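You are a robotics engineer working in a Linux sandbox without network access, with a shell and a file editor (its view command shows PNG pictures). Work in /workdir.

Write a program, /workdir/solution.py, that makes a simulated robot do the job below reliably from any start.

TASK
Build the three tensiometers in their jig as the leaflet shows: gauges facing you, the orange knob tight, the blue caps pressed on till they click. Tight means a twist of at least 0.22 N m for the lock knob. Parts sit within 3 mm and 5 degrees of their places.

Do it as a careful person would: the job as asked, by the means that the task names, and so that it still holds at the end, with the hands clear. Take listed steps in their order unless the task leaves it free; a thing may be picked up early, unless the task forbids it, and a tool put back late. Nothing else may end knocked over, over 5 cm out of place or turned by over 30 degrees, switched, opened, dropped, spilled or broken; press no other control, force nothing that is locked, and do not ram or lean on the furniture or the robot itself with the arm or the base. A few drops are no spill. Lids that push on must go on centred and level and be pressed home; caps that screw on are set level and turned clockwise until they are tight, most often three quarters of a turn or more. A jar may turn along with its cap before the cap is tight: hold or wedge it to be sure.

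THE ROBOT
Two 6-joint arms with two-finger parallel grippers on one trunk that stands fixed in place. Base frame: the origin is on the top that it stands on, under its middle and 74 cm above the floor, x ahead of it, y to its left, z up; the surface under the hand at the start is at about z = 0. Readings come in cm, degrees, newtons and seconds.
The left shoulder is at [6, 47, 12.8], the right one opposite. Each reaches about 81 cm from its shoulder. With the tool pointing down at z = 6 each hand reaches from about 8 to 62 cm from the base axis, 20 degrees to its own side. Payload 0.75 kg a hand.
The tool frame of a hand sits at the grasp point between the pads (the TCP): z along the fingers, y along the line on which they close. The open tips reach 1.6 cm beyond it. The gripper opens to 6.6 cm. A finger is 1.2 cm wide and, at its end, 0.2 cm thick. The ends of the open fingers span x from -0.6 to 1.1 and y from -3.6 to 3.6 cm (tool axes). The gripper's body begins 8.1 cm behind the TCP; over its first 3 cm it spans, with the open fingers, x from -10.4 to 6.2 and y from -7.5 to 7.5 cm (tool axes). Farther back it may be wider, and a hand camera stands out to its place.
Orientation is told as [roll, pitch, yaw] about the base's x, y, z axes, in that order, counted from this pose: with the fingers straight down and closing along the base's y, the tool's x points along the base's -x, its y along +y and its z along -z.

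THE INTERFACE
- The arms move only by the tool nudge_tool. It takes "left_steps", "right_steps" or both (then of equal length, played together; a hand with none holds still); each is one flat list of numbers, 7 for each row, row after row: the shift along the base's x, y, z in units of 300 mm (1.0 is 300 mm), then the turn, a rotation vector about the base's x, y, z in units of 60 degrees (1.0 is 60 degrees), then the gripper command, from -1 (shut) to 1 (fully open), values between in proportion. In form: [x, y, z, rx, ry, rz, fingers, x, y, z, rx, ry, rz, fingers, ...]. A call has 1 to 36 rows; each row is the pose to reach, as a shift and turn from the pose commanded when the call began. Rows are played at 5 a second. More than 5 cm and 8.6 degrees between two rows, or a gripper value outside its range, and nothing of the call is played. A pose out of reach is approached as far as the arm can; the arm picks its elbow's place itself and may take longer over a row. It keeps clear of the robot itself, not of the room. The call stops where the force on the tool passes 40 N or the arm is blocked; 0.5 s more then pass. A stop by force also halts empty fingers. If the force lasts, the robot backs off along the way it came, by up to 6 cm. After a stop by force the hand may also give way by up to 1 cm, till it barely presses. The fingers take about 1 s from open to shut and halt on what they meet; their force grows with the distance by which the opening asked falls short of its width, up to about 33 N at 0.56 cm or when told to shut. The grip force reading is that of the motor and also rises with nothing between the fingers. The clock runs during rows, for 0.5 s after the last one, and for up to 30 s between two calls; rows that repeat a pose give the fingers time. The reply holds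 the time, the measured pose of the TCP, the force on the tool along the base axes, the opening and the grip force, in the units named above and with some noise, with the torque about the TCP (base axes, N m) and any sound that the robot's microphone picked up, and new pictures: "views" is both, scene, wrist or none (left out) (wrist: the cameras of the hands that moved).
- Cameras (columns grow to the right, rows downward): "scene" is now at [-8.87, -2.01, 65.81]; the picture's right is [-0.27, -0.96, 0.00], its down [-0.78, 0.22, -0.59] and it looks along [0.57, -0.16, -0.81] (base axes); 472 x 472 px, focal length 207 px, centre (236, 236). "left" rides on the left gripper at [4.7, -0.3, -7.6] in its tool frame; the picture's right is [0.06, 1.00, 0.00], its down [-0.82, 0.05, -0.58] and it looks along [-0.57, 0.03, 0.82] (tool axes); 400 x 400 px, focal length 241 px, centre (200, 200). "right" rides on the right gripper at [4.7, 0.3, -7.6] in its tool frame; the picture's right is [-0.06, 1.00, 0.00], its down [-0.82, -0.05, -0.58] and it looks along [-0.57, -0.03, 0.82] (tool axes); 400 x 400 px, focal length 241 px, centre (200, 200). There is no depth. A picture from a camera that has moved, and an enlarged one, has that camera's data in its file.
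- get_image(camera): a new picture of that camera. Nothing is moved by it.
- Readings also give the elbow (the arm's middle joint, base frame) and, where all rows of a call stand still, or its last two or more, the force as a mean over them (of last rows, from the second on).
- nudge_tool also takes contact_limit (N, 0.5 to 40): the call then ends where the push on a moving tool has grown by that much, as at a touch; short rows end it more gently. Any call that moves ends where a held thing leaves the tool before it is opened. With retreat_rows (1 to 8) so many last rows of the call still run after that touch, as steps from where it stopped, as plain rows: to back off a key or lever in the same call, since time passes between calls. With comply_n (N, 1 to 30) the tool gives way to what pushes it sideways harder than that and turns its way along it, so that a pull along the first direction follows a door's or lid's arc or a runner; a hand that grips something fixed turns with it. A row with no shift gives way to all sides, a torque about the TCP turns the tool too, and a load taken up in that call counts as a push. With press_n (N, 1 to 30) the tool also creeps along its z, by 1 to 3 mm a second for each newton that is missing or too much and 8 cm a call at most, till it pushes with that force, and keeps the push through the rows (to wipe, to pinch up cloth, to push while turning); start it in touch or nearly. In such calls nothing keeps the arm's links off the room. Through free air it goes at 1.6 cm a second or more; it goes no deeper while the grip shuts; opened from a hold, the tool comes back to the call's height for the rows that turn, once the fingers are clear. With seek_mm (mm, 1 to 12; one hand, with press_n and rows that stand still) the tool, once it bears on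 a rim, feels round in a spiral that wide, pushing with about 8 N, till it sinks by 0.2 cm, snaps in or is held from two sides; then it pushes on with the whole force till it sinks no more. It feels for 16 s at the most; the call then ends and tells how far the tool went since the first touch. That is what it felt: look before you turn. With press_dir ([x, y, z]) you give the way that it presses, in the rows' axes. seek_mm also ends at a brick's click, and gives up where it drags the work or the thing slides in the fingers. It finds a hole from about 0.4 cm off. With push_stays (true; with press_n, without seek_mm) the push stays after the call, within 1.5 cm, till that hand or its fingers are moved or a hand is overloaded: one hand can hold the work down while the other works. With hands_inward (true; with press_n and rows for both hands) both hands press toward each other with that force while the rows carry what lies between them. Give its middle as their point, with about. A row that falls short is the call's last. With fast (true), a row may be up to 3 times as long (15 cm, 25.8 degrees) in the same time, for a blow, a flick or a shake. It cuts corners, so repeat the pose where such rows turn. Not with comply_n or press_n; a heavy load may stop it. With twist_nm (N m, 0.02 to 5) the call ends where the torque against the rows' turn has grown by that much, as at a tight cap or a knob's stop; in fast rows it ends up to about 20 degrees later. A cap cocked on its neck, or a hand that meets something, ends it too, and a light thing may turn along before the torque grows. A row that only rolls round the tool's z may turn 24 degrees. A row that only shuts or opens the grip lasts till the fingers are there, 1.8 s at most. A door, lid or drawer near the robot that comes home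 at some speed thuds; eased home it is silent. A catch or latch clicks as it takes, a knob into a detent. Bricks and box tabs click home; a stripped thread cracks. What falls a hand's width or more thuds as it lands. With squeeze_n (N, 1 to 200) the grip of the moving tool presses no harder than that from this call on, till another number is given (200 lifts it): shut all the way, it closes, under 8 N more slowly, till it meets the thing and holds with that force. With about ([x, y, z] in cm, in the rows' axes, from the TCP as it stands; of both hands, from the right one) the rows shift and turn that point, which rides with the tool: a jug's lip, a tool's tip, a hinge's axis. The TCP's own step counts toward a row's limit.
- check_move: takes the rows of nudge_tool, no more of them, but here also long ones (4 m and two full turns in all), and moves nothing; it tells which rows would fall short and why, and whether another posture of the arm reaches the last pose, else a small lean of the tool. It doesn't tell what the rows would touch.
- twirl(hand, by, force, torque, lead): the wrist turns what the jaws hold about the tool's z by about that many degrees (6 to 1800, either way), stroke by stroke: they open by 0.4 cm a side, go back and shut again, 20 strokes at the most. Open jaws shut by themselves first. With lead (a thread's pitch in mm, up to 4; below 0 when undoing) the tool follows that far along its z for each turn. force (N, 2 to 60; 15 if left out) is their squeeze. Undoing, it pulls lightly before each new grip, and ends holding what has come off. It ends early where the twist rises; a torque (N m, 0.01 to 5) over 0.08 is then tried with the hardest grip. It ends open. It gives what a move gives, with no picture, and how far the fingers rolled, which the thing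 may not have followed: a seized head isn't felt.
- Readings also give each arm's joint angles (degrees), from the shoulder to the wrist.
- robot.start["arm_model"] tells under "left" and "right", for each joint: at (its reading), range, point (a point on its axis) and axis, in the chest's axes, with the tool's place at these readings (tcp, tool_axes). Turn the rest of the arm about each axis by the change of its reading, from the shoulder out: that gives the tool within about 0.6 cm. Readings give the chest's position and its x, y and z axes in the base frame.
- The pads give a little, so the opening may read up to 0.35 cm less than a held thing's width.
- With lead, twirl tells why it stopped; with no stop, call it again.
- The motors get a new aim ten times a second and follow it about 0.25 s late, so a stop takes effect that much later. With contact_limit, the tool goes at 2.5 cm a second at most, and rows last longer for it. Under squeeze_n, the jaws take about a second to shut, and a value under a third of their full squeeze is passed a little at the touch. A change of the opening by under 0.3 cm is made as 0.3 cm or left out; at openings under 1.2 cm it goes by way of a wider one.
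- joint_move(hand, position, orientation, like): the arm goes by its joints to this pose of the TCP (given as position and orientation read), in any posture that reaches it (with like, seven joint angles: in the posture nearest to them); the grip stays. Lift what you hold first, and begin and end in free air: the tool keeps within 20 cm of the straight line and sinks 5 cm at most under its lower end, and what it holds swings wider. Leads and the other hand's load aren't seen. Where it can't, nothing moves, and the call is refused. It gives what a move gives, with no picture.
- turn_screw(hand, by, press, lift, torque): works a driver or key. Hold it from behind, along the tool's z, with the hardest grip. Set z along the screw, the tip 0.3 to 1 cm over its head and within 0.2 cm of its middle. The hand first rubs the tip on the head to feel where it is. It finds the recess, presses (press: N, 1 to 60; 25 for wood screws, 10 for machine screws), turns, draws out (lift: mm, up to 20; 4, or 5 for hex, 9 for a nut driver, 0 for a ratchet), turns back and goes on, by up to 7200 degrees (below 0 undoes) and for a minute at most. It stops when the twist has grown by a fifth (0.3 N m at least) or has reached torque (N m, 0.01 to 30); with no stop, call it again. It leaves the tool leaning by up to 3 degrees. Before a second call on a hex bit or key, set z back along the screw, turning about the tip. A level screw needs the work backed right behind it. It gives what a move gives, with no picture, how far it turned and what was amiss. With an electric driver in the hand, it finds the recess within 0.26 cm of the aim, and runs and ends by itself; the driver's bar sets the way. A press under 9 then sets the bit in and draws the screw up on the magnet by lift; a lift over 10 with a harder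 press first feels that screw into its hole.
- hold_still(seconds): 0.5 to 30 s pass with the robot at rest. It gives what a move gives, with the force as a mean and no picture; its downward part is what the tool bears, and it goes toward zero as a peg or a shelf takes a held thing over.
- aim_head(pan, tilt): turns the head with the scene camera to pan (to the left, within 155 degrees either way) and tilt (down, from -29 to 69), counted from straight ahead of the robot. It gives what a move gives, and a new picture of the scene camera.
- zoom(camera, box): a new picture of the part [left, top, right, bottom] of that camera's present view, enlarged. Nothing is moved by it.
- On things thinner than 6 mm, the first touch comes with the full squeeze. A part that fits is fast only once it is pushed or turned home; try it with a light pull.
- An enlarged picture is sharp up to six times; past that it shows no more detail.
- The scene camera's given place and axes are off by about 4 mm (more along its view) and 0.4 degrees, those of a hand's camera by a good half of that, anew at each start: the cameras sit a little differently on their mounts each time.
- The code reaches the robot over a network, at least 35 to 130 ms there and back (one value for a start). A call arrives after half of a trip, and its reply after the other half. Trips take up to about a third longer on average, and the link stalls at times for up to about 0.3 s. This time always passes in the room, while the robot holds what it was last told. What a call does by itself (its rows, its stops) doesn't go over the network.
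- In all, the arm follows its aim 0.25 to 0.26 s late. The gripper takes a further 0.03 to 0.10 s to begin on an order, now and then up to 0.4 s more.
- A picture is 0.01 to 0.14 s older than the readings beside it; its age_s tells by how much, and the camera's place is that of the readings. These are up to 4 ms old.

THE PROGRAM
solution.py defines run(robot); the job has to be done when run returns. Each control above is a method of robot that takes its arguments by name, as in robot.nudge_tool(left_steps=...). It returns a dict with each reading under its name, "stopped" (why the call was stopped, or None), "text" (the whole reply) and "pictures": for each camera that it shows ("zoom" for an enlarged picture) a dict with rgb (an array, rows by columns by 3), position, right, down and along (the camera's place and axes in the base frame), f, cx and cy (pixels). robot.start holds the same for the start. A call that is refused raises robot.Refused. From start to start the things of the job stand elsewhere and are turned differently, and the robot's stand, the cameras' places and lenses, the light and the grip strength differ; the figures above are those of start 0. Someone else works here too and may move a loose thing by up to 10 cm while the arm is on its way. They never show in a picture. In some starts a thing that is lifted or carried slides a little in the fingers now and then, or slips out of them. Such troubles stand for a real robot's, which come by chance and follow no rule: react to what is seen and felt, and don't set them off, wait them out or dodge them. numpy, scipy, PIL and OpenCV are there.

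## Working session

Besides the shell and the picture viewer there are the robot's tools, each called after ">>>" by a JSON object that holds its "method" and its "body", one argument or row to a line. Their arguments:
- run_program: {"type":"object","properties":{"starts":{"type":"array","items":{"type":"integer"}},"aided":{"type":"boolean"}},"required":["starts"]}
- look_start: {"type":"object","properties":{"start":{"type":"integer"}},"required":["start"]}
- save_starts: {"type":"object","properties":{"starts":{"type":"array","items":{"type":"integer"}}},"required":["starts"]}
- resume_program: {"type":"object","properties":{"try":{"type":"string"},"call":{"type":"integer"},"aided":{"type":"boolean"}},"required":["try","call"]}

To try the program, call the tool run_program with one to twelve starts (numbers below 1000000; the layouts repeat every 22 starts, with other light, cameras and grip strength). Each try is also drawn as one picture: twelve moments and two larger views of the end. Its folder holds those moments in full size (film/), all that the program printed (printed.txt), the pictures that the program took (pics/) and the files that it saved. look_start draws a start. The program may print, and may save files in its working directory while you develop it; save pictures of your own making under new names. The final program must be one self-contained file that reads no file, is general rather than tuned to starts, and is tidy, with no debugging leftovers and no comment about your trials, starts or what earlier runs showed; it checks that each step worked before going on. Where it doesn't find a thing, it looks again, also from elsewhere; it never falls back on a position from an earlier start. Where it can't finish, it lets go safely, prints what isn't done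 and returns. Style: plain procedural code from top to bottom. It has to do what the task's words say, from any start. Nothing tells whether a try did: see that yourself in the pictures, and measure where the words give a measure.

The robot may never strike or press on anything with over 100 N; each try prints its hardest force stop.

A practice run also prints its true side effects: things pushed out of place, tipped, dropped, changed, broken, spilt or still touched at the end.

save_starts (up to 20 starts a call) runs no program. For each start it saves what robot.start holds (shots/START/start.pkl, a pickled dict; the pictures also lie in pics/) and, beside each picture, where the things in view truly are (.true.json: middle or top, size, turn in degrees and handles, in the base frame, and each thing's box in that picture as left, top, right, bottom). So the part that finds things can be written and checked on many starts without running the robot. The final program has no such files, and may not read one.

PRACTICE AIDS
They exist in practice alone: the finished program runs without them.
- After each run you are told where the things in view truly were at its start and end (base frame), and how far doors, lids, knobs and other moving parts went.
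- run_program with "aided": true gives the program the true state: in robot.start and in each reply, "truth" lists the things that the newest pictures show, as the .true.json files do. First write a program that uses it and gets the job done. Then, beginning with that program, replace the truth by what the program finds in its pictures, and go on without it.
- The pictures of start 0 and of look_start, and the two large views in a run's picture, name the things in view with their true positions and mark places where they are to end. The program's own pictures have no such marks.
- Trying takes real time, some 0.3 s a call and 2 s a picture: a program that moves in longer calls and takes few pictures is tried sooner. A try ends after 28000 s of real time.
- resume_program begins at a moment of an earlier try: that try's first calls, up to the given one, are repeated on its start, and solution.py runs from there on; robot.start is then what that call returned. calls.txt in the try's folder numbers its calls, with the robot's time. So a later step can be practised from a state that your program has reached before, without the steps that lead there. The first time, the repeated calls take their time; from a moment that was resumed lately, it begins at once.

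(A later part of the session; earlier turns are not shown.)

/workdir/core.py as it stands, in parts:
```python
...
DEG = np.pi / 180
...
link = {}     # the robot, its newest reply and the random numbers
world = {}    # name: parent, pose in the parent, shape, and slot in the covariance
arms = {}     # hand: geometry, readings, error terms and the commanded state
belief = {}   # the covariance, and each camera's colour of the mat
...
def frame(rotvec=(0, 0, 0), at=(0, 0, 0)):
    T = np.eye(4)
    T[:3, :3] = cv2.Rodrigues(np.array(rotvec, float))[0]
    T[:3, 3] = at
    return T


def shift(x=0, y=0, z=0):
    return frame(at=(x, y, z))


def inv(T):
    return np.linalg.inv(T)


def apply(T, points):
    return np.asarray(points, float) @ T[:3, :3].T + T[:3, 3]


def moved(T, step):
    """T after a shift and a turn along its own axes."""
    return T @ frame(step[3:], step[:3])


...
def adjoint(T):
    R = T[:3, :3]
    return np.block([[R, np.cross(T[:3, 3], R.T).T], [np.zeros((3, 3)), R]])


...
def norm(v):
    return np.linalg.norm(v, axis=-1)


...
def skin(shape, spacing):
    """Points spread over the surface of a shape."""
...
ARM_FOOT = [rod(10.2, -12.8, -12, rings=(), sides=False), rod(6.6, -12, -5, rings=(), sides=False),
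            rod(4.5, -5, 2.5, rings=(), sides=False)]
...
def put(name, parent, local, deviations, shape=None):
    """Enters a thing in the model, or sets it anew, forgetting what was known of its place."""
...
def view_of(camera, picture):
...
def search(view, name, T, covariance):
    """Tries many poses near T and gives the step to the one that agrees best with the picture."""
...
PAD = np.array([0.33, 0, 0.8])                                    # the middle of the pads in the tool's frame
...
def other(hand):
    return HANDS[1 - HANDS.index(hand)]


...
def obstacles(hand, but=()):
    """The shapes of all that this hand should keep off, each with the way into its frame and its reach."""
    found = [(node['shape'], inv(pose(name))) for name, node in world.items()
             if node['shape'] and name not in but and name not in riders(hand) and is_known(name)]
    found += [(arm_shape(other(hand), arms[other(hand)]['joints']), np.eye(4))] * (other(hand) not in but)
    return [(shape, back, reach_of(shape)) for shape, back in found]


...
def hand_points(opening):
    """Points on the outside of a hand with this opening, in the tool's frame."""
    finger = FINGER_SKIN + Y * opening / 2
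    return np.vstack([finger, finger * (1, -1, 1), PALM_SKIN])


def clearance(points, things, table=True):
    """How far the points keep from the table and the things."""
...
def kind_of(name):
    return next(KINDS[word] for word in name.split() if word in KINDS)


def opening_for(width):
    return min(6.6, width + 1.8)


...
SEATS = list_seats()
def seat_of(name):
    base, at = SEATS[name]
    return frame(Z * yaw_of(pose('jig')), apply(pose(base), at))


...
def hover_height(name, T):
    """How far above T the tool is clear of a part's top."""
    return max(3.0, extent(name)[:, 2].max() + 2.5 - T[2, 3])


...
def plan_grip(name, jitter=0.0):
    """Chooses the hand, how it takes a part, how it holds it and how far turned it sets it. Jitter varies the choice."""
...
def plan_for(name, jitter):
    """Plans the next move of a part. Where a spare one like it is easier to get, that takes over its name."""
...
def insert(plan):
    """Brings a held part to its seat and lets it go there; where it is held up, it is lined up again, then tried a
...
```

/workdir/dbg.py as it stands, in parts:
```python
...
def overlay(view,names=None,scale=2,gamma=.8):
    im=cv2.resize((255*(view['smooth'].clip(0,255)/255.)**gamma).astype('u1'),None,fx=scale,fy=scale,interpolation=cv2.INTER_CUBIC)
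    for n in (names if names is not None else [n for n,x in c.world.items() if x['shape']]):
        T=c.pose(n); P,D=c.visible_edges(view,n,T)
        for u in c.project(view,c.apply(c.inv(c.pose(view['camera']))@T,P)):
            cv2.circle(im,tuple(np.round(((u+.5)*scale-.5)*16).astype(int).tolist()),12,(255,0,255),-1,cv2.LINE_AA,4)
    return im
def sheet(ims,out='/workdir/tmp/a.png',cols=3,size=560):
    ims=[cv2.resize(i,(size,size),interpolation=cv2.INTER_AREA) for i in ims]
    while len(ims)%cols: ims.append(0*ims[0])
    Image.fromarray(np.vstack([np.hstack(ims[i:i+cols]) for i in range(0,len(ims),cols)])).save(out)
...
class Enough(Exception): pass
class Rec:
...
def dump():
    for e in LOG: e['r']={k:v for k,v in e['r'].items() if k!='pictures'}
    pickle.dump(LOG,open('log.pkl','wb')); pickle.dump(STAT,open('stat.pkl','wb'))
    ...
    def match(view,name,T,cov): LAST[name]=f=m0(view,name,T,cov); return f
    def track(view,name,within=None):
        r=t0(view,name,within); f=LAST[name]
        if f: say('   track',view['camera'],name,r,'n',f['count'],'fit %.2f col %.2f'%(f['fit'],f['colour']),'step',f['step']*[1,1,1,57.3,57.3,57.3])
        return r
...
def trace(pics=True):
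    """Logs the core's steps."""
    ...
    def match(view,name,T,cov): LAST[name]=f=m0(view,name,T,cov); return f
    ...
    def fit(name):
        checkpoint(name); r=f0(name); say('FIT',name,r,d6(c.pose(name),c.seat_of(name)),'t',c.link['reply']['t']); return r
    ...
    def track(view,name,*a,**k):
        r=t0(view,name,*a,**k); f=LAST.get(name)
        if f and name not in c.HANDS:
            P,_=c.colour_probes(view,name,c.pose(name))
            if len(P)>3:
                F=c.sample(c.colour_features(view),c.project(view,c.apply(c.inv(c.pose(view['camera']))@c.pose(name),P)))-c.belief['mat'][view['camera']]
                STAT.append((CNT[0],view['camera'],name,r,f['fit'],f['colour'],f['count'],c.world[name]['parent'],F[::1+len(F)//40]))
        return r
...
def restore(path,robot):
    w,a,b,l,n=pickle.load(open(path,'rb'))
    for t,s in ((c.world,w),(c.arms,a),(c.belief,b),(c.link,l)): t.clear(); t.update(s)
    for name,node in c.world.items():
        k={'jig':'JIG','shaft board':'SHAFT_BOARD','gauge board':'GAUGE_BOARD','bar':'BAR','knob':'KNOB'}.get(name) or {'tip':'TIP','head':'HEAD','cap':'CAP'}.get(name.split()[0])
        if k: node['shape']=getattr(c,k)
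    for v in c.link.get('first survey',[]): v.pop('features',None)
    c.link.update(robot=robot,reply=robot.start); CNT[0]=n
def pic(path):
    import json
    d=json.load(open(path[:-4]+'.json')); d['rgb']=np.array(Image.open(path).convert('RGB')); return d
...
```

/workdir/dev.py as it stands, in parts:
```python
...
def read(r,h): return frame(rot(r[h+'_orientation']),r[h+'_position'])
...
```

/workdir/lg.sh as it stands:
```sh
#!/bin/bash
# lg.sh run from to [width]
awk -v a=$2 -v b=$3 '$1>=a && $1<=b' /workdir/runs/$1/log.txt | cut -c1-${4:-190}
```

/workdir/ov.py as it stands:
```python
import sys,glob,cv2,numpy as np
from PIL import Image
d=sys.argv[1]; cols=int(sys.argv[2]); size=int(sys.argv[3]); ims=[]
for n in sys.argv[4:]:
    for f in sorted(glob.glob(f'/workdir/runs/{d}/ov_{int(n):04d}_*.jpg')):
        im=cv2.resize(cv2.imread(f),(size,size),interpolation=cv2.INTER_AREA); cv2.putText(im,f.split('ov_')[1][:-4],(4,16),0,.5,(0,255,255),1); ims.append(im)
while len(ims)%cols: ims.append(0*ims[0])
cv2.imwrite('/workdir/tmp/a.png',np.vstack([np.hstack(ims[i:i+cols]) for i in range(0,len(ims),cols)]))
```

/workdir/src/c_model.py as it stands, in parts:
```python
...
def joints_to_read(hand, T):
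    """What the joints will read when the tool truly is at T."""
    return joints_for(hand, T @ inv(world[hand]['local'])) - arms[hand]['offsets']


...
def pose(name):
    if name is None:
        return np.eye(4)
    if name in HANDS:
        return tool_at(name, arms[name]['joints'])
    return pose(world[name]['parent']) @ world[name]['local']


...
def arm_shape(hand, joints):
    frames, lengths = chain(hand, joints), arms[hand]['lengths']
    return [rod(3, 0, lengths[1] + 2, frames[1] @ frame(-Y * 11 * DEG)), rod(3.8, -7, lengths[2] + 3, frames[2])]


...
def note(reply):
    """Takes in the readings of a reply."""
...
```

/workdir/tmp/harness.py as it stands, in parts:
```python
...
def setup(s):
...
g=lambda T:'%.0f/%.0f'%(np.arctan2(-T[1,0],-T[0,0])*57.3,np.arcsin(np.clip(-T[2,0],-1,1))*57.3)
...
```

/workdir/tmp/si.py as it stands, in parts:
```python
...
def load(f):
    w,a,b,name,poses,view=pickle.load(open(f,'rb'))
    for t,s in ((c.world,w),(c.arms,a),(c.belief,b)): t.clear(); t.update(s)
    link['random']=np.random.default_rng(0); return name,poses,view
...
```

```bash
cd /workdir && cat tmp/slides.py | head -30; cat > tmp/inhand.py <<'E'
import glob,re,sys
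for f in sorted(glob.glob('/workdir/runs/0[2-4]*/log.txt')):
    held=None
    for l in open(f):
        m=re.match(r"\d+ TAKE \['(.*)'\] True",l)
        if m: held=m.group(1); first=0
        if held and re.match(r"\d+ (LOWER|INSERT|LAY_DOWN|CHECK)",l): held=None
        if held and ' look ' in l:
            m=re.search(re.escape(held)+r" (\+|NO) ([\d.]+),([\d.]+) d([\d.]+)",l)
            if m and 'scene' not in l:
                first+=1
                if float(m.group(2))<0.62 or float(m.group(4))>0.45 or m.group(1)=='NO': print(f.split('/')[-2],l.split()[0],held,first,m.groups())
E
python3 tmp/inhand.py | tail -70
```

```text
import re,sys,glob
for f in sorted(sum([glob.glob('/workdir/runs/%s/log.txt'%a) for a in sys.argv[1:]],[])):
    L=open(f).read().split('\n'); out=[]; held=None
    for l in L:
        m=re.match(r"(\d+) TAKE \['(\w+)', '([\w ]+)'\] True",l)
        if m: held=m.group(3); continue
        if held and ' look ' in l:
            m=re.search(re.escape(held)+r' (\S+) [\d.]+,[\d.]+ d([\d.]+)',l)
            if m: out.append('%s %s'%(held[:3]+held[-1]*held[-1].isdigit(),m.group(2)))
            held=None
    print(f.split('/')[-2],' '.join(out))
027_start24 337 knob 1 ('+', '0.49', '1.00', '0.06')
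027_start24 340 knob 2 ('+', '0.50', '1.00', '0.01')
027_start42 267 knob 1 ('+', '0.51', '1.00', '0.08')
027_start42 270 knob 2 ('+', '0.54', '1.00', '0.05')
027_start42 440 head 0 2 ('+', '0.60', '0.91', '0.03')
027_start42 468 head 1 2 ('+', '0.59', '0.84', '0.04')
027_start42 498 head 2 2 ('+', '0.58', '0.81', '0.02')
037_start29 1515 yellow shaft 1 ('+', '0.79', '1.00', '0.58')
037_start29 1680 yellow shaft 1 ('+', '0.78', '0.99', '0.62')
037_start31 296 knob 1 ('+', '0.50', '0.96', '0.08')
037_start31 300 knob 2 ('+', '0.51', '0.96', '0.01')
037_start31 469 head 0 2 ('+', '0.61', '0.90', '0.02')
037_start31 542 head 2 2 ('+', '0.55', '0.83', '0.03')
037_start31 574 cap 0 1 ('+', '0.61', '0.97', '0.11')
040_start29 182 yellow shaft 2 ('NO', '0.93', '0.27', '0.07')
041_start45 108 tip 2 1 ('+', '0.52', '0.57', '0.30')
041_start45 111 tip 2 2 ('+', '0.54', '0.97', '0.13')
041_start49 284 knob 1 ('+', '0.44', '0.97', '0.26')
041_start49 287 knob 2 ('+', '0.48', '1.00', '0.01')
041_start49 498 head 2 2 ('+', '0.59', '0.90', '0.01')
041_start50 168 red shaft 2 ('+', '0.62', '0.96', '0.60')
041_start50 341 knob 1 ('+', '0.45', '0.94', '0.10')
041_start50 344 knob 2 ('+', '0.50', '0.97', '0.03')
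041_start50 498 head 0 1 ('+', '0.57', '1.00', '0.12')
041_start50 501 head 0 2 ('+', '0.53', '0.97', '0.00')
041_start50 525 head 1 1 ('+', '0.60', '0.89', '0.13')
041_start50 528 head 1 2 ('+', '0.54', '0.89', '0.03')
041_start50 558 head 2 2 ('+', '0.52', '0.94', '0.03')
041_start51 290 knob 1 ('+', '0.46', '1.00', '0.09')
041_start51 293 knob 2 ('+', '0.50', '1.00', '0.00')
041_start51 462 head 0 2 ('+', '0.54', '0.90', '0.02')
041_start51 493 head 1 2 ('+', '0.53', '0.93', '0.03')
041_start51 517 head 2 2 ('+', '0.50', '0.90', '0.03')
041_start51 595 cap 0 1 ('+', '0.60', '0.94', '0.05')
041_start51 598 cap 0 2 ('+', '0.60', '0.90', '0.01')
041_start51 672 cap 1 1 ('+', '0.61', '0.94', '0.04')
041_start52 306 knob 1 ('+', '0.50', '0.82', '0.14')
041_start52 309 knob 2 ('+', '0.50', '0.59', '0.05')
041_start52 478 head 0 2 ('+', '0.54', '0.88', '0.02')
041_start52 506 head 1 2 ('+', '0.56', '0.84', '0.03')
041_start52 535 head 2 2 ('+', '0.52', '0.83', '0.01')
041_start53 304 knob 1 ('+', '0.33', '0.97', '0.20')
041_start53 309 knob 2 ('+', '0.40', '0.97', '0.01')
041_start53 481 head 0 2 ('+', '0.53', '0.94', '0.03')
041_start53 506 head 1 2 ('+', '0.57', '0.90', '0.03')
041_start53 539 head 2 2 ('+', '0.53', '0.94', '0.03')
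041_start53 568 cap 0 1 ('+', '0.61', '0.94', '0.07')
041_start53 636 cap 2 1 ('+', '0.60', '0.97', '0.23')
041_start54 314 knob 1 ('+', '0.40', '1.00', '0.30')
041_start54 317 knob 2 ('+', '0.50', '1.00', '0.03')
041_start54 492 head 0 2 ('+', '0.59', '0.92', '0.02')
041_start54 545 head 2 2 ('+', '0.59', '0.97', '0.03')
041_start57 265 knob 1 ('+', '0.45', '0.97', '0.17')
041_start57 269 knob 2 ('+', '0.45', '0.97', '0.02')
041_start57 574 head 0 2 ('+', '0.56', '0.93', '0.03')
041_start57 598 head 1 2 ('+', '0.57', '0.97', '0.02')
041_start65 313 knob 1 ('+', '0.46', '0.94', '0.09')
041_start65 316 knob 2 ('+', '0.53', '0.94', '0.00')
041_start65 512 head 0 2 ('+', '0.60', '0.95', '0.03')
041_start65 580 head 1 2 ('+', '0.61', '0.97', '0.02')
041_start65 607 head 2 2 ('+', '0.54', '0.94', '0.04')
```

```bash
cd /workdir && cp core.py tmp/core_041.py && cat >> dbg.py <<'E'

class Replay:
    """Offline stand-in that gives back the logged replies of a run from call n on."""
    class Refused(Exception): pass
    def __init__(s,run,n):
        s.L=pickle.load(open('/workdir/runs/%s/log.pkl'%run,'rb')); s.n=n
        files=sorted(glob.glob('/workdir/runs/%s/pics/*_zoom.png'%run),key=lambda f:int(f.split('/')[-1].split('_')[0]))
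        s.files=dict(zip([e['n'] for e in s.L if e['call']=='zoom'],files)); s.start=s.L[n]['r']
    def __getattr__(s,name):
        def f(**kw):
            s.n+=1; e=s.L[s.n]
            if e['call']!=name: raise Enough('diverged at %d: %s for %s'%(s.n,name,e['call']))
            r=dict(e['r'])
            if name=='zoom': r['pictures']={'zoom':pic(s.files[s.n])}
            return r
        return f
E
cat > tmp/dump_inhand.py <<'E'
import sys; sys.path.insert(0,'/workdir')
import pickle, glob, os, numpy as np, dbg, core as c
os.makedirs('/workdir/tmp/ih',exist_ok=True)
class Done(Exception): pass
for run in sys.argv[1:]:
    for cp in sorted(glob.glob('/workdir/runs/%s/cp_*.pkl'%run)):
        name=cp.split('cp_')[1][:-4].replace('_',' '); n=pickle.load(open(cp,'rb'))[-1]
        R=dbg.Replay(run,n); dbg.restore(cp,R)
        def line_up(plan,entry):
            assert R.L[R.n+1]['call']=='zoom'
            pickle.dump((c.world,c.arms,c.belief,plan,R.files[R.n+1],R.files[R.n+2],R.n),open('/workdir/tmp/ih/%s_%s.pkl'%(run,name.replace(' ','_')),'wb')); raise Done()
        c.line_up=line_up
        def no(*a): raise dbg.Enough('locate')
        c.locate=no
        try: c.fit(name)
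        except Done: print(run,name,'ok',R.n,flush=True)
        except dbg.Enough as e: print(run,name,e,flush=True)
E
export OMP_NUM_THREADS=1; (python3 tmp/dump_inhand.py 041_start45 041_start49 041_start50 041_start65 > tmp/d1.txt 2>&1 &) ; time python3 tmp/dump_inhand.py 041_start51 041_start52 041_start53 041_start54 > tmp/d2.txt 2>&1; sleep 5; cat tmp/d1.txt tmp/d2.txt | grep -v " ok " ; ls tmp/ih | wc -l
```

```text
041_start45 tip 2 locate
Traceback (most recent call last):
  File "/workdir/tmp/dump_inhand.py", line 15, in <module>
    try: c.fit(name)
         ~~~~~^^^^^^
  File "/workdir/core.py", line 1633, in fit
    if lift(plan, kind_of(name)['lift'] + 0.5) and 'place' not in plan and insert(plan) and check(plan['hand'], name):
                                                                           ~~~~~~^^^^^^
  File "/workdir/core.py", line 1578, in insert
    if not line_up(plan, entry):
           ~~~~~~~^^^^^^^^^^^^^
  File "/workdir/tmp/dump_inhand.py", line 10, in line_up
    assert R.L[R.n+1]['call']=='zoom'
           ^^^^^^^^^^^^^^^^^^^^^^^^^^
AssertionError
4
real	0m6.746s
user	0m6.567s
sys	0m0.083s
```

```bash
cd /workdir && ./lg.sh 041_start50 160 185 200
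```

```text
160   move l  miss [-0.21  0.24 -0.39] 0.6deg push 0.00 F [0.9, 0.5, -3.9] h -0.77 gap 2.04
160 LIFT ['red shaft'] True
161 fingers left 0 2.04 33.20
163 travel left True t 295.70 q [-60.  14. 111.   4.  55.  62.] miss [ 0.01  0.04 -0.25]
164 look left red shaft + 0.81,0.82 d0.09 
165   move l  miss [-0.04  0.09 -0.06] 0.3deg push 0.00 F [1.1, -1.1, 2.6] h -5.44 gap 2.04
166 fingers left 4.00 4.04 0.10
167   move l  miss [-0.11  0.17 -0.16] 0.4deg push None F [1.1, -0.2, -3.7]  gap 4.04
168 look left red shaft + 0.62,0.96 d0.60 
168 LAY_DOWN ['red shaft'] None
169 travel left True t 306.60 q [ -1. -19.  95.   4.  93.   0.] miss [-0.15  0.06  0.05]
172 LOCATE ['red shaft'] True
172 PLAN red shaft left at [25.44 23.14  1.11] tilt 90 (head -118 lean 22 z 2.0) (head -91 lean 68 z 11.8) spin 0 w 2.20
173 fingers left 4.00 4.04 0.10
174 travel left True t 317.70 q [-70.  25.  99.  21.  72.  42.] miss [0.08 0.11 0.09]
175 look left red shaft + 0.85,0.96 d0.06 
176   move l  miss [ 0.09  0.03 -0.05] 0.1deg push None F [2.4, -1.7, 2.1]  gap 4.04
177 look left red shaft + 0.84,0.90 d0.03 
178   move l  miss [ 0.08 -0.07  0.07] 0.4deg push None F [0.8, -1.1, 2.9]  gap 4.04
179   move l  miss [-0.02  0.06 -0.1 ] 0.3deg push None F [0.5, 0.1, 2.7]  gap 4.04
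180 fingers left 0 2.05 33.30
180 TAKE ['red shaft'] True
181   move l  miss [-0.05  0.06 -0.13] 0.2deg push 0.00 F [0.7, 1.1, -3.9] h -2.15 gap 2.05
181 LIFT ['red shaft'] True
182 travel left True t 331.60 q [-44.  18. 110. -93.  44. 122.] miss [-0.03 -0.17 -0.01]
183 look left jig + 0.93,1.00 d0.06 | tip 0 ? | red shaft + 0.90,0.91 d0.15 
184 look scene jig + 0.83,0.94 d0.03 | tip 0 + 0.84,1.00 d0.04 | red shaft + 0.97,1.00 d0.10 
185   move l  miss [-0.02  0.02  0.05] 0.1deg push None F [0.3, -2.1, 2.4] h 2.45 gap 2.05
```

```bash
cd /workdir && ls runs/041_start45/pics | grep -c zoom.png; grep -c zoom runs/041_start45/calls.txt; ls runs/041_start45/pics | grep png | head -30 | tr '\n' ' '; grep zoom runs/041_start45/calls.txt | head -30 | cut -d' ' -f1 | tr '\n' ' '; ls runs/041_start45/pics | grep png | tail -3;  grep zoom runs/041_start45/calls.txt | tail -3; cat runs/041_start45/pics/131_zoom.json
```

```text
93
93
000_left.png 000_right.png 000_scene.png 001_scene.png 005_zoom.png 006_zoom.png 007_zoom.png 008_zoom.png 011_zoom.png 013_zoom.png 015_zoom.png 017_zoom.png 021_zoom.png 025_zoom.png 029_zoom.png 035_zoom.png 038_zoom.png 042_zoom.png 046_zoom.png 048_zoom.png 059_zoom.png 060_zoom.png 062_zoom.png 079_zoom.png 080_zoom.png 084_zoom.png 086_zoom.png 092_zoom.png 093_zoom.png 097_zoom.png 4 5 6 7 9 11 13 15 18 21 24 28 31 34 37 39 47 48 50 64 65 68 70 75 76 79 96 97 101 103 261_zoom.png
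262_zoom.png
266_zoom.png
223 508.6 s zoom
224 508.7 s zoom
227 523.1 s zoom
{"position": [23.4, -14.82, 14.2], "right": [0.564, 0.8243, 0.0486], "down": [0.1274, -0.145, 0.9812], "along": [0.8159, -0.5472, -0.1868], "f": 365.4, "cx": 216.7, "cy": 303.0, "age_s": 0.041}
```

```bash
cd /workdir && python3 - <<'E'
s=open('dbg.py').read()
old="""            s.n+=1; e=s.L[s.n]
            if e['call']!=name: raise Enough('diverged at %d: %s for %s'%(s.n,name,e['call']))
"""
new="""            if name=='check_move' and s.L[s.n+1]['call']!=name: return dict(text='')
            while s.L[s.n+1]['call']!=name and (name=='zoom' or s.L[s.n+1]['call']=='check_move'):
                s.n+=1
                if s.L[s.n]['call']=='nudge_tool': c.note(s.L[s.n]['r'])
            if s.L[s.n+1]['call']!=name: return [e['r'] for e in s.L[:s.n+1] if e['call']==name][-1]
            s.n+=1; e=s.L[s.n]
"""
assert old in s
open('dbg.py','w').write(s.replace(old,new))
s=open('tmp/dump_inhand.py').read()
s=s.replace("            assert R.L[R.n+1]['call']=='zoom'\n","            while R.L[R.n+1]['call']!='zoom': R.n+=1; c.note(R.L[R.n]['r'])\n            if R.n+2 not in R.files: raise dbg.Enough('odd')\n")
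open('tmp/dump_inhand.py','w').write(s)
E
rm -f tmp/ih/*; export OMP_NUM_THREADS=1; (python3 tmp/dump_inhand.py 041_start45 041_start49 041_start50 041_start65 > tmp/d1.txt 2>&1 &) ; time python3 tmp/dump_inhand.py 041_start51 041_start52 041_start53 041_start54 > tmp/d2.txt 2>&1; sleep 5; cat tmp/d1.txt tmp/d2.txt | grep -v " ok " ; ls tmp/ih | wc -l
```

```text
041_start45 tip 2 locate
041_start49 cap 0 locate
041_start49 cap 2 locate
041_start50 cap 2 locate
041_start65 cap 2 locate
/workdir/tmp/dump_inhand.py", line 10, in line_up
    while R.L[R.n+1]['call']!='zoom': R.n+=1; c.note(R.L[R.n]['r'])
           ^^^^^^^^^^^^^^^^^^^^^^^^^^
AssertionError
041_start51 cap 1 locate
041_start51 cap 2 locate
041_start52 cap 2 locate
93
real	3m32.298s
user	2m56.977s
sys	0m1.128s
```

```bash
cd /workdir && cat > tmp/t45.py <<'E'
import sys; sys.path.insert(0,'/workdir')
import pickle, glob, os, numpy as np, dbg, core as c
os.chdir('/workdir/tmp')
dbg.trace(pics=False); dbg.say=print
R=dbg.Replay('041_start45',97); dbg.restore('/workdir/runs/041_start45/cp_tip_2.pkl',R)
def no(*a): raise SystemExit
c.locate=no
c.fit('tip 2')
E
OMP_NUM_THREADS=1 python3 tmp/t45.py 2>&1 | cut -c1-200 | head -20; rm -f tmp/cp_tip_2.pkl
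```

```text
CHECKPOINT tip 2 180
PLAN tip 2 right at [ 34.44 -16.     2.51] tilt 89 (head 172 lean 41 z 3.7) RELAY [ 41.24 -16.96   1.1 ] (head -60 lean 40 z 2.2) spin 0 w 2.2
fingers right 4.0 6.57 0.0
travel right True t 176.9 q [ 68.  48.  59.  40.  41. -58.] miss [-12.16  30.51   3.92]
Traceback (most recent call last):
  File "/workdir/tmp/t45.py", line 8, in <module>
    c.fit('tip 2')
    ~~~~~^^^^^^^^^
  File "/workdir/dbg.py", line 101, in fit
    checkpoint(name); r=f0(name); say('FIT',name,r,d6(c.pose(name),c.seat_of(name)),'t',c.link['reply']['t']); return r
                        ~~^^^^^^
  File "/workdir/core.py", line 1630, in fit
    misses = 0 if plan and take(plan) else misses + 1
                           ~~~~^^^^^^
  File "/workdir/dbg.py", line 66, in f
    def f(*a,**k): r=f0(*a,**k); after(r,*a,**k); return r
                     ~~^^^^^^^^
  File "/workdir/core.py", line 1458, in take
    seen = look(hand, riders(root), extent(root, 2))
  File "/workdir/dbg.py", line 66, in f
```

```bash
cd /workdir && cat > tmp/t45.py <<'E'
import sys; sys.path.insert(0,'/workdir')
import pickle, glob, os, numpy as np, dbg, core as c
cp='/workdir/runs/041_start45/cp_tip_1.pkl'
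R=dbg.Replay('041_start45',pickle.load(open(cp,'rb'))[-1]); dbg.restore(cp,R)
print(c.fit('tip 1'),R.n)
def line_up(plan,entry):
    while R.L[R.n+1]['call']!='zoom': R.n+=1; c.note(R.L[R.n]['r'])
    pickle.dump((c.world,c.arms,c.belief,plan,R.files[R.n+1],R.files[R.n+2],R.n),open('/workdir/tmp/ih/041_start45_tip_2.pkl','wb')); print(R.n); raise SystemExit
c.line_up=line_up
c.fit('tip 2')
E
OMP_NUM_THREADS=1 python3 tmp/t45.py 2>&1 | cut -c1-200 | head -20
cat > tmp/t45b.py <<'E'
import sys; sys.path.insert(0,'/workdir')
import pickle, glob, os, numpy as np, dbg, core as c
w,a,b,plan,f1,f2,n=pickle.load(open('/workdir/tmp/ih/041_start45_tip_2.pkl','rb'))
c.world.update(w); c.arms.update(a); c.belief.update(b); c.link['random']=np.random.default_rng(0)
hand,name=plan['hand'],plan['name']
v=c.view_of(hand,dbg.pic(f1)); vs=c.view_of('scene',dbg.pic(f2)); c.track(v,'jig'); c.track(vs,'jig')
T0=c.pose(name); ims=[]
for sl in (0,.4,.8,1.2):
    T=c.shift(z=-sl)@T0; c.world[name]['local']=c.inv(c.pose(hand))@T
    A=c.adjoint(c.inv(T)@c.pose(hand)@c.shift(*c.PAD)); cov=A@np.diag(np.array([.25,.05,.25,.01,.1,.01])**2)@A.T
    f=c.match(v,name,T,cov); T1=c.moved(T,f['step']); print(sl,'fit %.2f col %.2f n %d'%(f['fit'],f['colour'],f['count']),'pad in part',c.apply(c.inv(T1)@c.pose(hand),c.PAD),dbg.d6(T1,T0))
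    if sl==.8: c.world[name]['local']=c.inv(c.pose(hand))@T1; ims=[dbg.overlay(v),dbg.overlay(vs)]
dbg.sheet(ims,cols=2)
E
OMP_NUM_THREADS=1 python3 tmp/t45b.py
```

```text
True 97
107
0 fit 0.70 col 1.00 n 192 pad in part [ 0.46 -0.29  5.49] [ 0.32 -0.02 -1.11 -3.38 -8.18 -0.05]
0.4 fit 0.83 col 1.00 n 195 pad in part [ 0.34 -0.2   5.63] [ 0.21  0.06 -1.24 -1.53 -5.73 -0.04]
0.8 fit 0.83 col 1.00 n 190 pad in part [ 0.34 -0.2   5.63] [ 0.21  0.06 -1.24 -1.5  -5.69 -0.04]
1.2 fit 0.82 col 1.00 n 193 pad in part [ 0.34 -0.2   5.62] [ 0.21  0.06 -1.23 -1.54 -5.75 -0.05]
```

View /workdir/tmp/a.png

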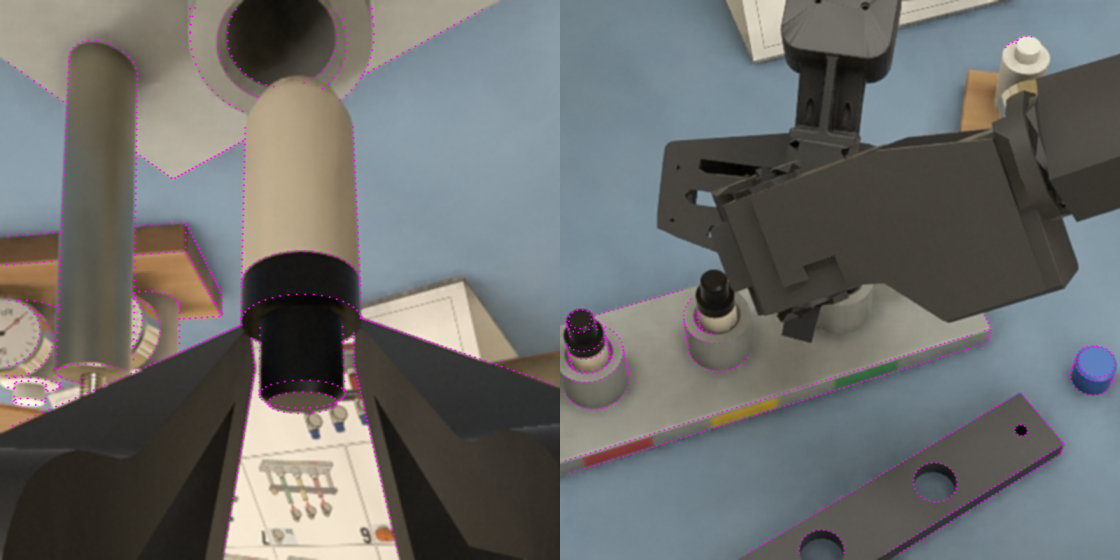

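```bash
cd /workdir && cat > tmp/tslide.py <<'E'
import sys; sys.path.insert(0,'/workdir')
import pickle, glob, os, time, numpy as np, dbg, core as c
from core import *
def scores(view,name):
    hand=world[name]['parent']; out=[]
    for slide in (0,.6,1.2,1.8):
        T=shift(z=-slide)@pose(name)
        A=adjoint(inv(T)@pose(hand)@shift(*PAD))
        f=match(view,name,T,A@np.diag(np.array([.25,.08,.25,DEG,5*DEG,DEG])**2)@A.T)
        if f: out.append((f['fit'],f['colour'],f['count'],moved(T,f['step']),slide))
    return out
res=[]
files=sorted(glob.glob('/workdir/tmp/ih/*.pkl'))[int(sys.argv[1])::2]
for p in files:
    w,a,b,plan,f1,f2,n=pickle.load(open(p,'rb'))
    c.world.clear(); c.world.update(w); c.arms.update(a); c.belief.update(b); c.link['random']=np.random.default_rng(0)
    hand,name=plan['hand'],plan['name']
    v=c.view_of(hand,dbg.pic(f1)); T0=pose(name); L0=world[name]['local']
    row={}
    for up,sw in ((0,0),(.6,3),(1.2,6),(1.2,-6)):
        P=pose(hand)@shift(*PAD)
        world[name]['local']=inv(pose(hand))@shift(z=up)@P@frame(Y*sw*DEG)@inv(P)@T0
        row[up,sw]=(pose(name),scores(v,name))
    res.append((os.path.basename(p)[4:-4],T0,row))
pickle.dump(res,open('/workdir/tmp/slide%s.pkl'%sys.argv[1],'wb'))
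E
export OMP_NUM_THREADS=1; python3 tmp/tslide.py 0 & time python3 tmp/tslide.py 1; wait
cat > tmp/tslide2.py <<'E'
import sys; sys.path.insert(0,'/workdir')
import pickle, numpy as np, core as c
res=sorted(pickle.load(open('/workdir/tmp/slide0.pkl','rb'))+pickle.load(open('/workdir/tmp/slide1.pkl','rb')),key=lambda r:(r[0].split('_',1)[1],r[0]))
for tag,T0,row in res:
    ref=row[0,0][1][0][3]; out=[]; bad=False
    for key,(T,sc) in row.items():
        if not sc: out.append('none'); continue
        best=max(sc,key=lambda s:s[0]*min(1,s[1]+.3)-.05*(s[4]>0))
        e=c.norm(best[3][:3,3]-ref[:3,3]); bad|=e>.3
        out.append('e%.2f s%.1f f%.2f/%.2f'%(e,best[4],best[0],sc[0][0]))
    if bad: print(tag.ljust(22),' | '.join(out))
print(len(res))
E
python3 tmp/tslide2.py
```

```text
start51_cap_0          e0.00 s1.2 f0.08/0.08 | e0.10 s1.8 f0.03/0.00 | none | e0.63 s1.8 f0.00/0.00
start53_cap_2          e0.00 s0.0 f0.52/0.52 | e0.01 s0.0 f0.55/0.55 | e0.04 s0.6 f0.55/0.48 | e0.50 s0.0 f0.49/0.49
start65_head_1         e1.19 s1.2 f0.23/0.25 | e0.63 s0.0 f0.56/0.56 | e0.60 s0.6 f0.53/0.53 | e0.62 s0.6 f0.42/0.42
start54_knob           e0.08 s1.2 f0.48/0.41 | e0.24 s0.0 f0.46/0.46 | e0.30 s0.0 f0.40/0.40 | e0.46 s0.0 f0.47/0.47
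real	0m51.076s
user	1m35.681s
sys	0m2.357s
Traceback (most recent call last):
  File "/workdir/tmp/tslide2.py", line 5, in <module>
    ref=row[0,0][1][0][3]; out=[]; bad=False
        ~~~~~~~~~~~^^^
IndexError: list index out of range
```

```bash
cd /workdir && sed -i 's/    ref=row\[0,0\]\[1\]\[0\]\[3\]; out=\[\]; bad=False/    if not row[0,0][1] or row[0,0][1][0][0]<.3: print(tag,"invalid"); continue\n    ref=row[0,0][1][0][3]; out=[]; bad=False/' tmp/tslide2.py && python3 tmp/tslide2.py
```

```text
start51_cap_0 invalid
start52_cap_1 invalid
start53_cap_2          e0.00 s0.0 f0.52/0.52 | e0.01 s0.0 f0.55/0.55 | e0.04 s0.6 f0.55/0.48 | e0.50 s0.0 f0.49/0.49
start54_cap_2 invalid
start65_head_1 invalid
start54_knob           e0.08 s1.2 f0.48/0.41 | e0.24 s0.0 f0.46/0.46 | e0.30 s0.0 f0.40/0.40 | e0.46 s0.0 f0.47/0.47
start50_red_shaft invalid
start45_tip_2          e0.83 s1.8 f0.83/0.53 | e0.83 s1.2 f0.83/0.45 | e0.83 s1.8 f0.83/0.41 | e0.82 s1.2 f0.83/0.30
start65_tip_2 invalid
start54_yellow_shaft invalid
94
```

```bash
cd /workdir && cat tmp/harness.py; sed -n 1,60p tmp/moved.py
```

```text
import sys,pickle,time; sys.path.insert(0,'/workdir')
import dbg, core as c
from core import *
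LAY=pickle.load(open('/workdir/tmp/layouts.pkl','rb'))
def oracle(hand,T): return clearance(apply(T,hand_points(5.5)),guards(),table=False)>0.6
c.is_allowed=oracle
def setup(s):
    st=pickle.load(open(f'/workdir/shots/{s}/start.pkl','rb')); begin(dbg.Fake(st)); list_things(); L=LAY[s]; Z6=np.zeros(6)
    by=lambda k:[t for t in L['things'] if k in t['name']]
    put('jig',None,shift(round(L['jig'][0,3]/5)*5+.5,L['jig'][1,3]),Z6)
    put('leaflet',None,shift(pose('jig')[0,3]+(15 if s in (4,8) else 17),pose('jig')[1,3]-8),Z6,L['leaflet'][1])
    tips=by('porous'); yaw=(tips[0]['yaw']+180)*DEG; mid=np.mean([t['centre'] for t in tips],0)*(1,1,0)
    put('shaft board',None,frame(Z*yaw,mid)@shift(4.2),Z6)
    for t in by('tensiometer shaft'):
        n={7.5:'red',9.5:'yellow',11.5:'green'}[t['size'][2]]+' shaft'; world[n]['local']=inv(pose('shaft board'))@shift(*t['centre'][:2],BOARD_TOP)
    hs=sorted(by('gauge head'),key=lambda t:-t['centre'][1]); gb=by('gauge board')
    yaw=(gb[0]['yaw']+90)*DEG if gb else (hs[0]['yaw']+76)*DEG
    put('gauge board',None,frame(Z*yaw,np.array((gb[0] if gb else hs[1])['centre'])*(1,1,0)),Z6)
    for i,t in enumerate(hs): world[f'head {i}']['local']=world[f'head {i}']['local']@frame(Z*((t['yaw']+90)*DEG-yaw))
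    b=by('steady')[0]; put('bar',None,frame(Z*(b['yaw']+90)*DEG,np.array(b['centre'])*(1,1,0)),Z6)
    put('knob',None,shift(*by('knob')[0]['centre'][:2]),Z6)
    for i,t in enumerate(by('filler')): put(f'cap {i}',None,shift(*t['centre'][:2]),Z6)
    for h in HANDS:
        arms[h]['joints']=joints_for(h,shift(*arms[h]['shoulder']*(1,1,0))@shift(23,0,29)@pointing(0,10*DEG))
g=lambda T:'%.0f/%.0f'%(np.arctan2(-T[1,0],-T[0,0])*57.3,np.arcsin(np.clip(-T[2,0],-1,1))*57.3)
def cost(name,plan):
    hand=plan['hand']; T=pose(name)@plan['take']
    return pose_cost(hand,T,plan['width'],hover_height(name,T),obstacles(hand,[other(hand)])+guards()),pose_cost(hand,seat_of(name)@frame(Z*plan['spin'])@plan['hold'],plan['width'],kind_of(name)['entry']+1.5,obstacles(hand,[other(hand),name]))
if __name__=='__main__':
  for s in [int(a) for a in sys.argv[1:]]:
    setup(s); t0=time.time(); line=[]
    for name in SEATS:
        plan=plan_for(name,0)
        if not plan: line.append(name+' NONE')
        elif 'place' in plan: line.append(name+' RELAY')
        else:
            link['worker']=plan['hand']; a,b=cost(name,plan)
            if a+b>4 or plan['spin']: line.append('%s %s %s>%s h%.0f s%.0f (%.0f,%.0f)'%(name,plan['hand'][0],g(pose(name)@plan['take']),g(seat_of(name)@plan['hold']),plan['hold'][2,3],plan['spin']/DEG,a,b))
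        put(name,'jig',inv(pose('jig'))@seat_of(name),np.zeros(6))
    print(s,'%.0fs'%(time.time()-t0),' | '.join(line),flush=True)
import sys; sys.path.insert(0,'/workdir/tmp')
from harness import *
rng=np.random.default_rng(int(sys.argv[1])); tot={}
for s in range(int(sys.argv[1])%2,22,2):
    setup(s)
    for name in SEATS:
        if name in ('bar','knob'):
            T0=pose(name); k=0
            while k<(5 if name=='bar' else 3):
                a=rng.uniform(0,2*np.pi); T=shift(*rng.uniform(5,10)*np.array([np.cos(a),np.sin(a)]))@T0@frame(Z*rng.uniform(-25,25)*DEG)
                P=apply(T,skin(world[name]['shape'],1.0))
                if P[:,0].min()<-3 or P[:,1].min()<-72 or clearance(P,obstacles('left',[name,'right']),False)<1.0: continue
                k+=1; world[name]['local']=T; t0=time.time()
                plan=plan_for(name,0); t=tot.setdefault(name,[0,0,0]); t[0]+=1
                if not plan or 'place' in plan: t[1+(not plan)]+=1; print(s,name,T[:2,3],'yaw %.0f'%(yaw_of(T)/DEG),'jig',pose('jig')[:2,3],'%.0fs'%(time.time()-t0),plan and ('RELAY',plan['hand'],plan['take'][:3,3],plan['place'][:2,3]),flush=True)
        put(name,'jig',inv(pose('jig'))@seat_of(name),np.zeros(6))
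print(tot)
```

```bash
cd /workdir && cat > tmp/col2.py <<'E'
import sys; sys.path.insert(0,'/workdir/tmp')
from harness import *
rng=np.random.default_rng(int(sys.argv[1])); 
def report(s,name,plan,tag):
    hand=plan['hand']; out=[]
    for side,T,rise,things in (('take',pose(name)@plan['take'],hover_height(name,pose(name)@plan['take']),obstacles(hand,[other(hand)])),('hold',seat_of(name)@frame(Z*plan['spin'])@plan['hold'],kind_of(name)['entry']+1.5,obstacles(hand,[other(hand),name]))):
        P=apply(T,hand_points(opening_for(plan['width'])))
        col=min(clearance(P+Z*h,things) for h in np.arange(rise+2,22,1.0))
        fore=clearance(skin(arm_shape(hand,joints_to_read(hand,T))[1:],2.0),[t for t in things if t[0] is not ARM_FOOT])
        if col<1.5 or fore<2: out.append('%s col %.1f fore %.1f %s'%(side,col,fore,g(T)))
    if out: print(s,name,tag,hand,pose(name)[:2,3],out,flush=True)
n=0; t0=time.time(); none=0
for s in range(int(sys.argv[1])%2,22,2):
    setup(s)
    for name in SEATS:
        plan=plan_for(name,0); n+=1
        if plan and 'place' not in plan: link['worker']=plan['hand']; report(s,name,plan,'')
        else: print(s,name,'NONE' if not plan else 'RELAY')
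        if 'cap' in name or name=='knob':
            T0=pose(name); k=0; saved={m:dict(world[m]) for m in world}
            while k<2:
                a=rng.uniform(0,2*np.pi); T=shift(*rng.uniform(5,10)*np.array([np.cos(a),np.sin(a)]))@T0
                P=apply(T,skin(world[name]['shape'],1.0))
                if P[:,0].min()<-3 or P[:,1].min()<-72 or clearance(P,obstacles('left',[name,'right']),False)<1.0: continue
                k+=1; world[name]['local']=T; plan=plan_grip(name,0); n+=1
                if plan: report(s,name,plan,'moved')
                else: print(s,name,'moved: no direct plan',T[:2,3],'jig',pose('jig')[:2,3])
        put(name,'jig',inv(pose('jig'))@seat_of(name),np.zeros(6))
print(n,'plans in %.0f s'%(time.time()-t0))
E
export OMP_NUM_THREADS=1; python3 tmp/col2.py 0 > tmp/c0.txt 2>&1 & python3 tmp/col2.py 1 > tmp/c1.txt 2>&1; wait; cat tmp/c0.txt tmp/c1.txt
```

```text
Still running in the background as job /tmp/bash_jobs.1000/8145b744aa3d (pid 9463).
```

```bash
cd /workdir && python3 ov.py 041_start53 3 420 304 309 568; cat tmp/c0.txt tmp/c1.txt
```

```text
0 green shaft  right [34.  21.1] ['take col 8.8 fore 0.6 90/68']
2 bar  right [ 21.  -10.5] ['take col 1.0 fore 14.2 84/0']
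8 cap 1 moved right [ 26.55 -40.4 ] ['take col 1.3 fore 9.2 -30/15']
10 knob moved: no direct plan [  0.16 -35.69] jig [25.5  -6.87]
10 cap 0  right [ 19.5 -25. ] ['take col 1.0 fore 10.9 90/15']
10 cap 1 moved right [ 21.91 -24.67] ['take col 1.4 fore 10.5 105/30']
10 cap 1 moved right [ 13.83 -16.68] ['take col 0.7 fore 8.4 90/15']
12 green shaft  right [31.9 19.6] ['take col 10.6 fore 0.4 90/68', 'hold col 3.6 fore 0.2 165/68']
14 bar  right [ 21.4 -10.3] ['take col 1.2 fore 14.5 90/0']
16 bar  right [ 20.5 -11.1] ['take col 1.4 fore 14.5 92/0']
20 cap 0 moved right [ 21.49 -35.66] ['take col 1.4 fore 7.4 -30/15']
20 cap 0 moved: no direct plan [  2.94 -34.6 ] jig [ 30.5  -21.32]
242 plans in 605 s
1 cap 1 moved right [ 19.32 -25.33] ['take col 1.1 fore 4.3 90/0']
9 cap 0 moved right [ 19.01 -36.65] ['take col 0.5 fore 3.3 -90/15']
9 cap 2 NONE
11 cap 2 moved right [ 20.83 -23.71] ['take col 1.3 fore 2.6 165/0']
17 cap 1 moved right [ 18.14 -22.63] ['take col 1.0 fore 4.3 75/0']
21 cap 1  right [ 22.8 -16.6] ['take col 0.0 fore 4.7 -30/15']
21 cap 1 moved right [ 20.72 -11.93] ['take col 0.7 fore 7.7 -45/15']
```

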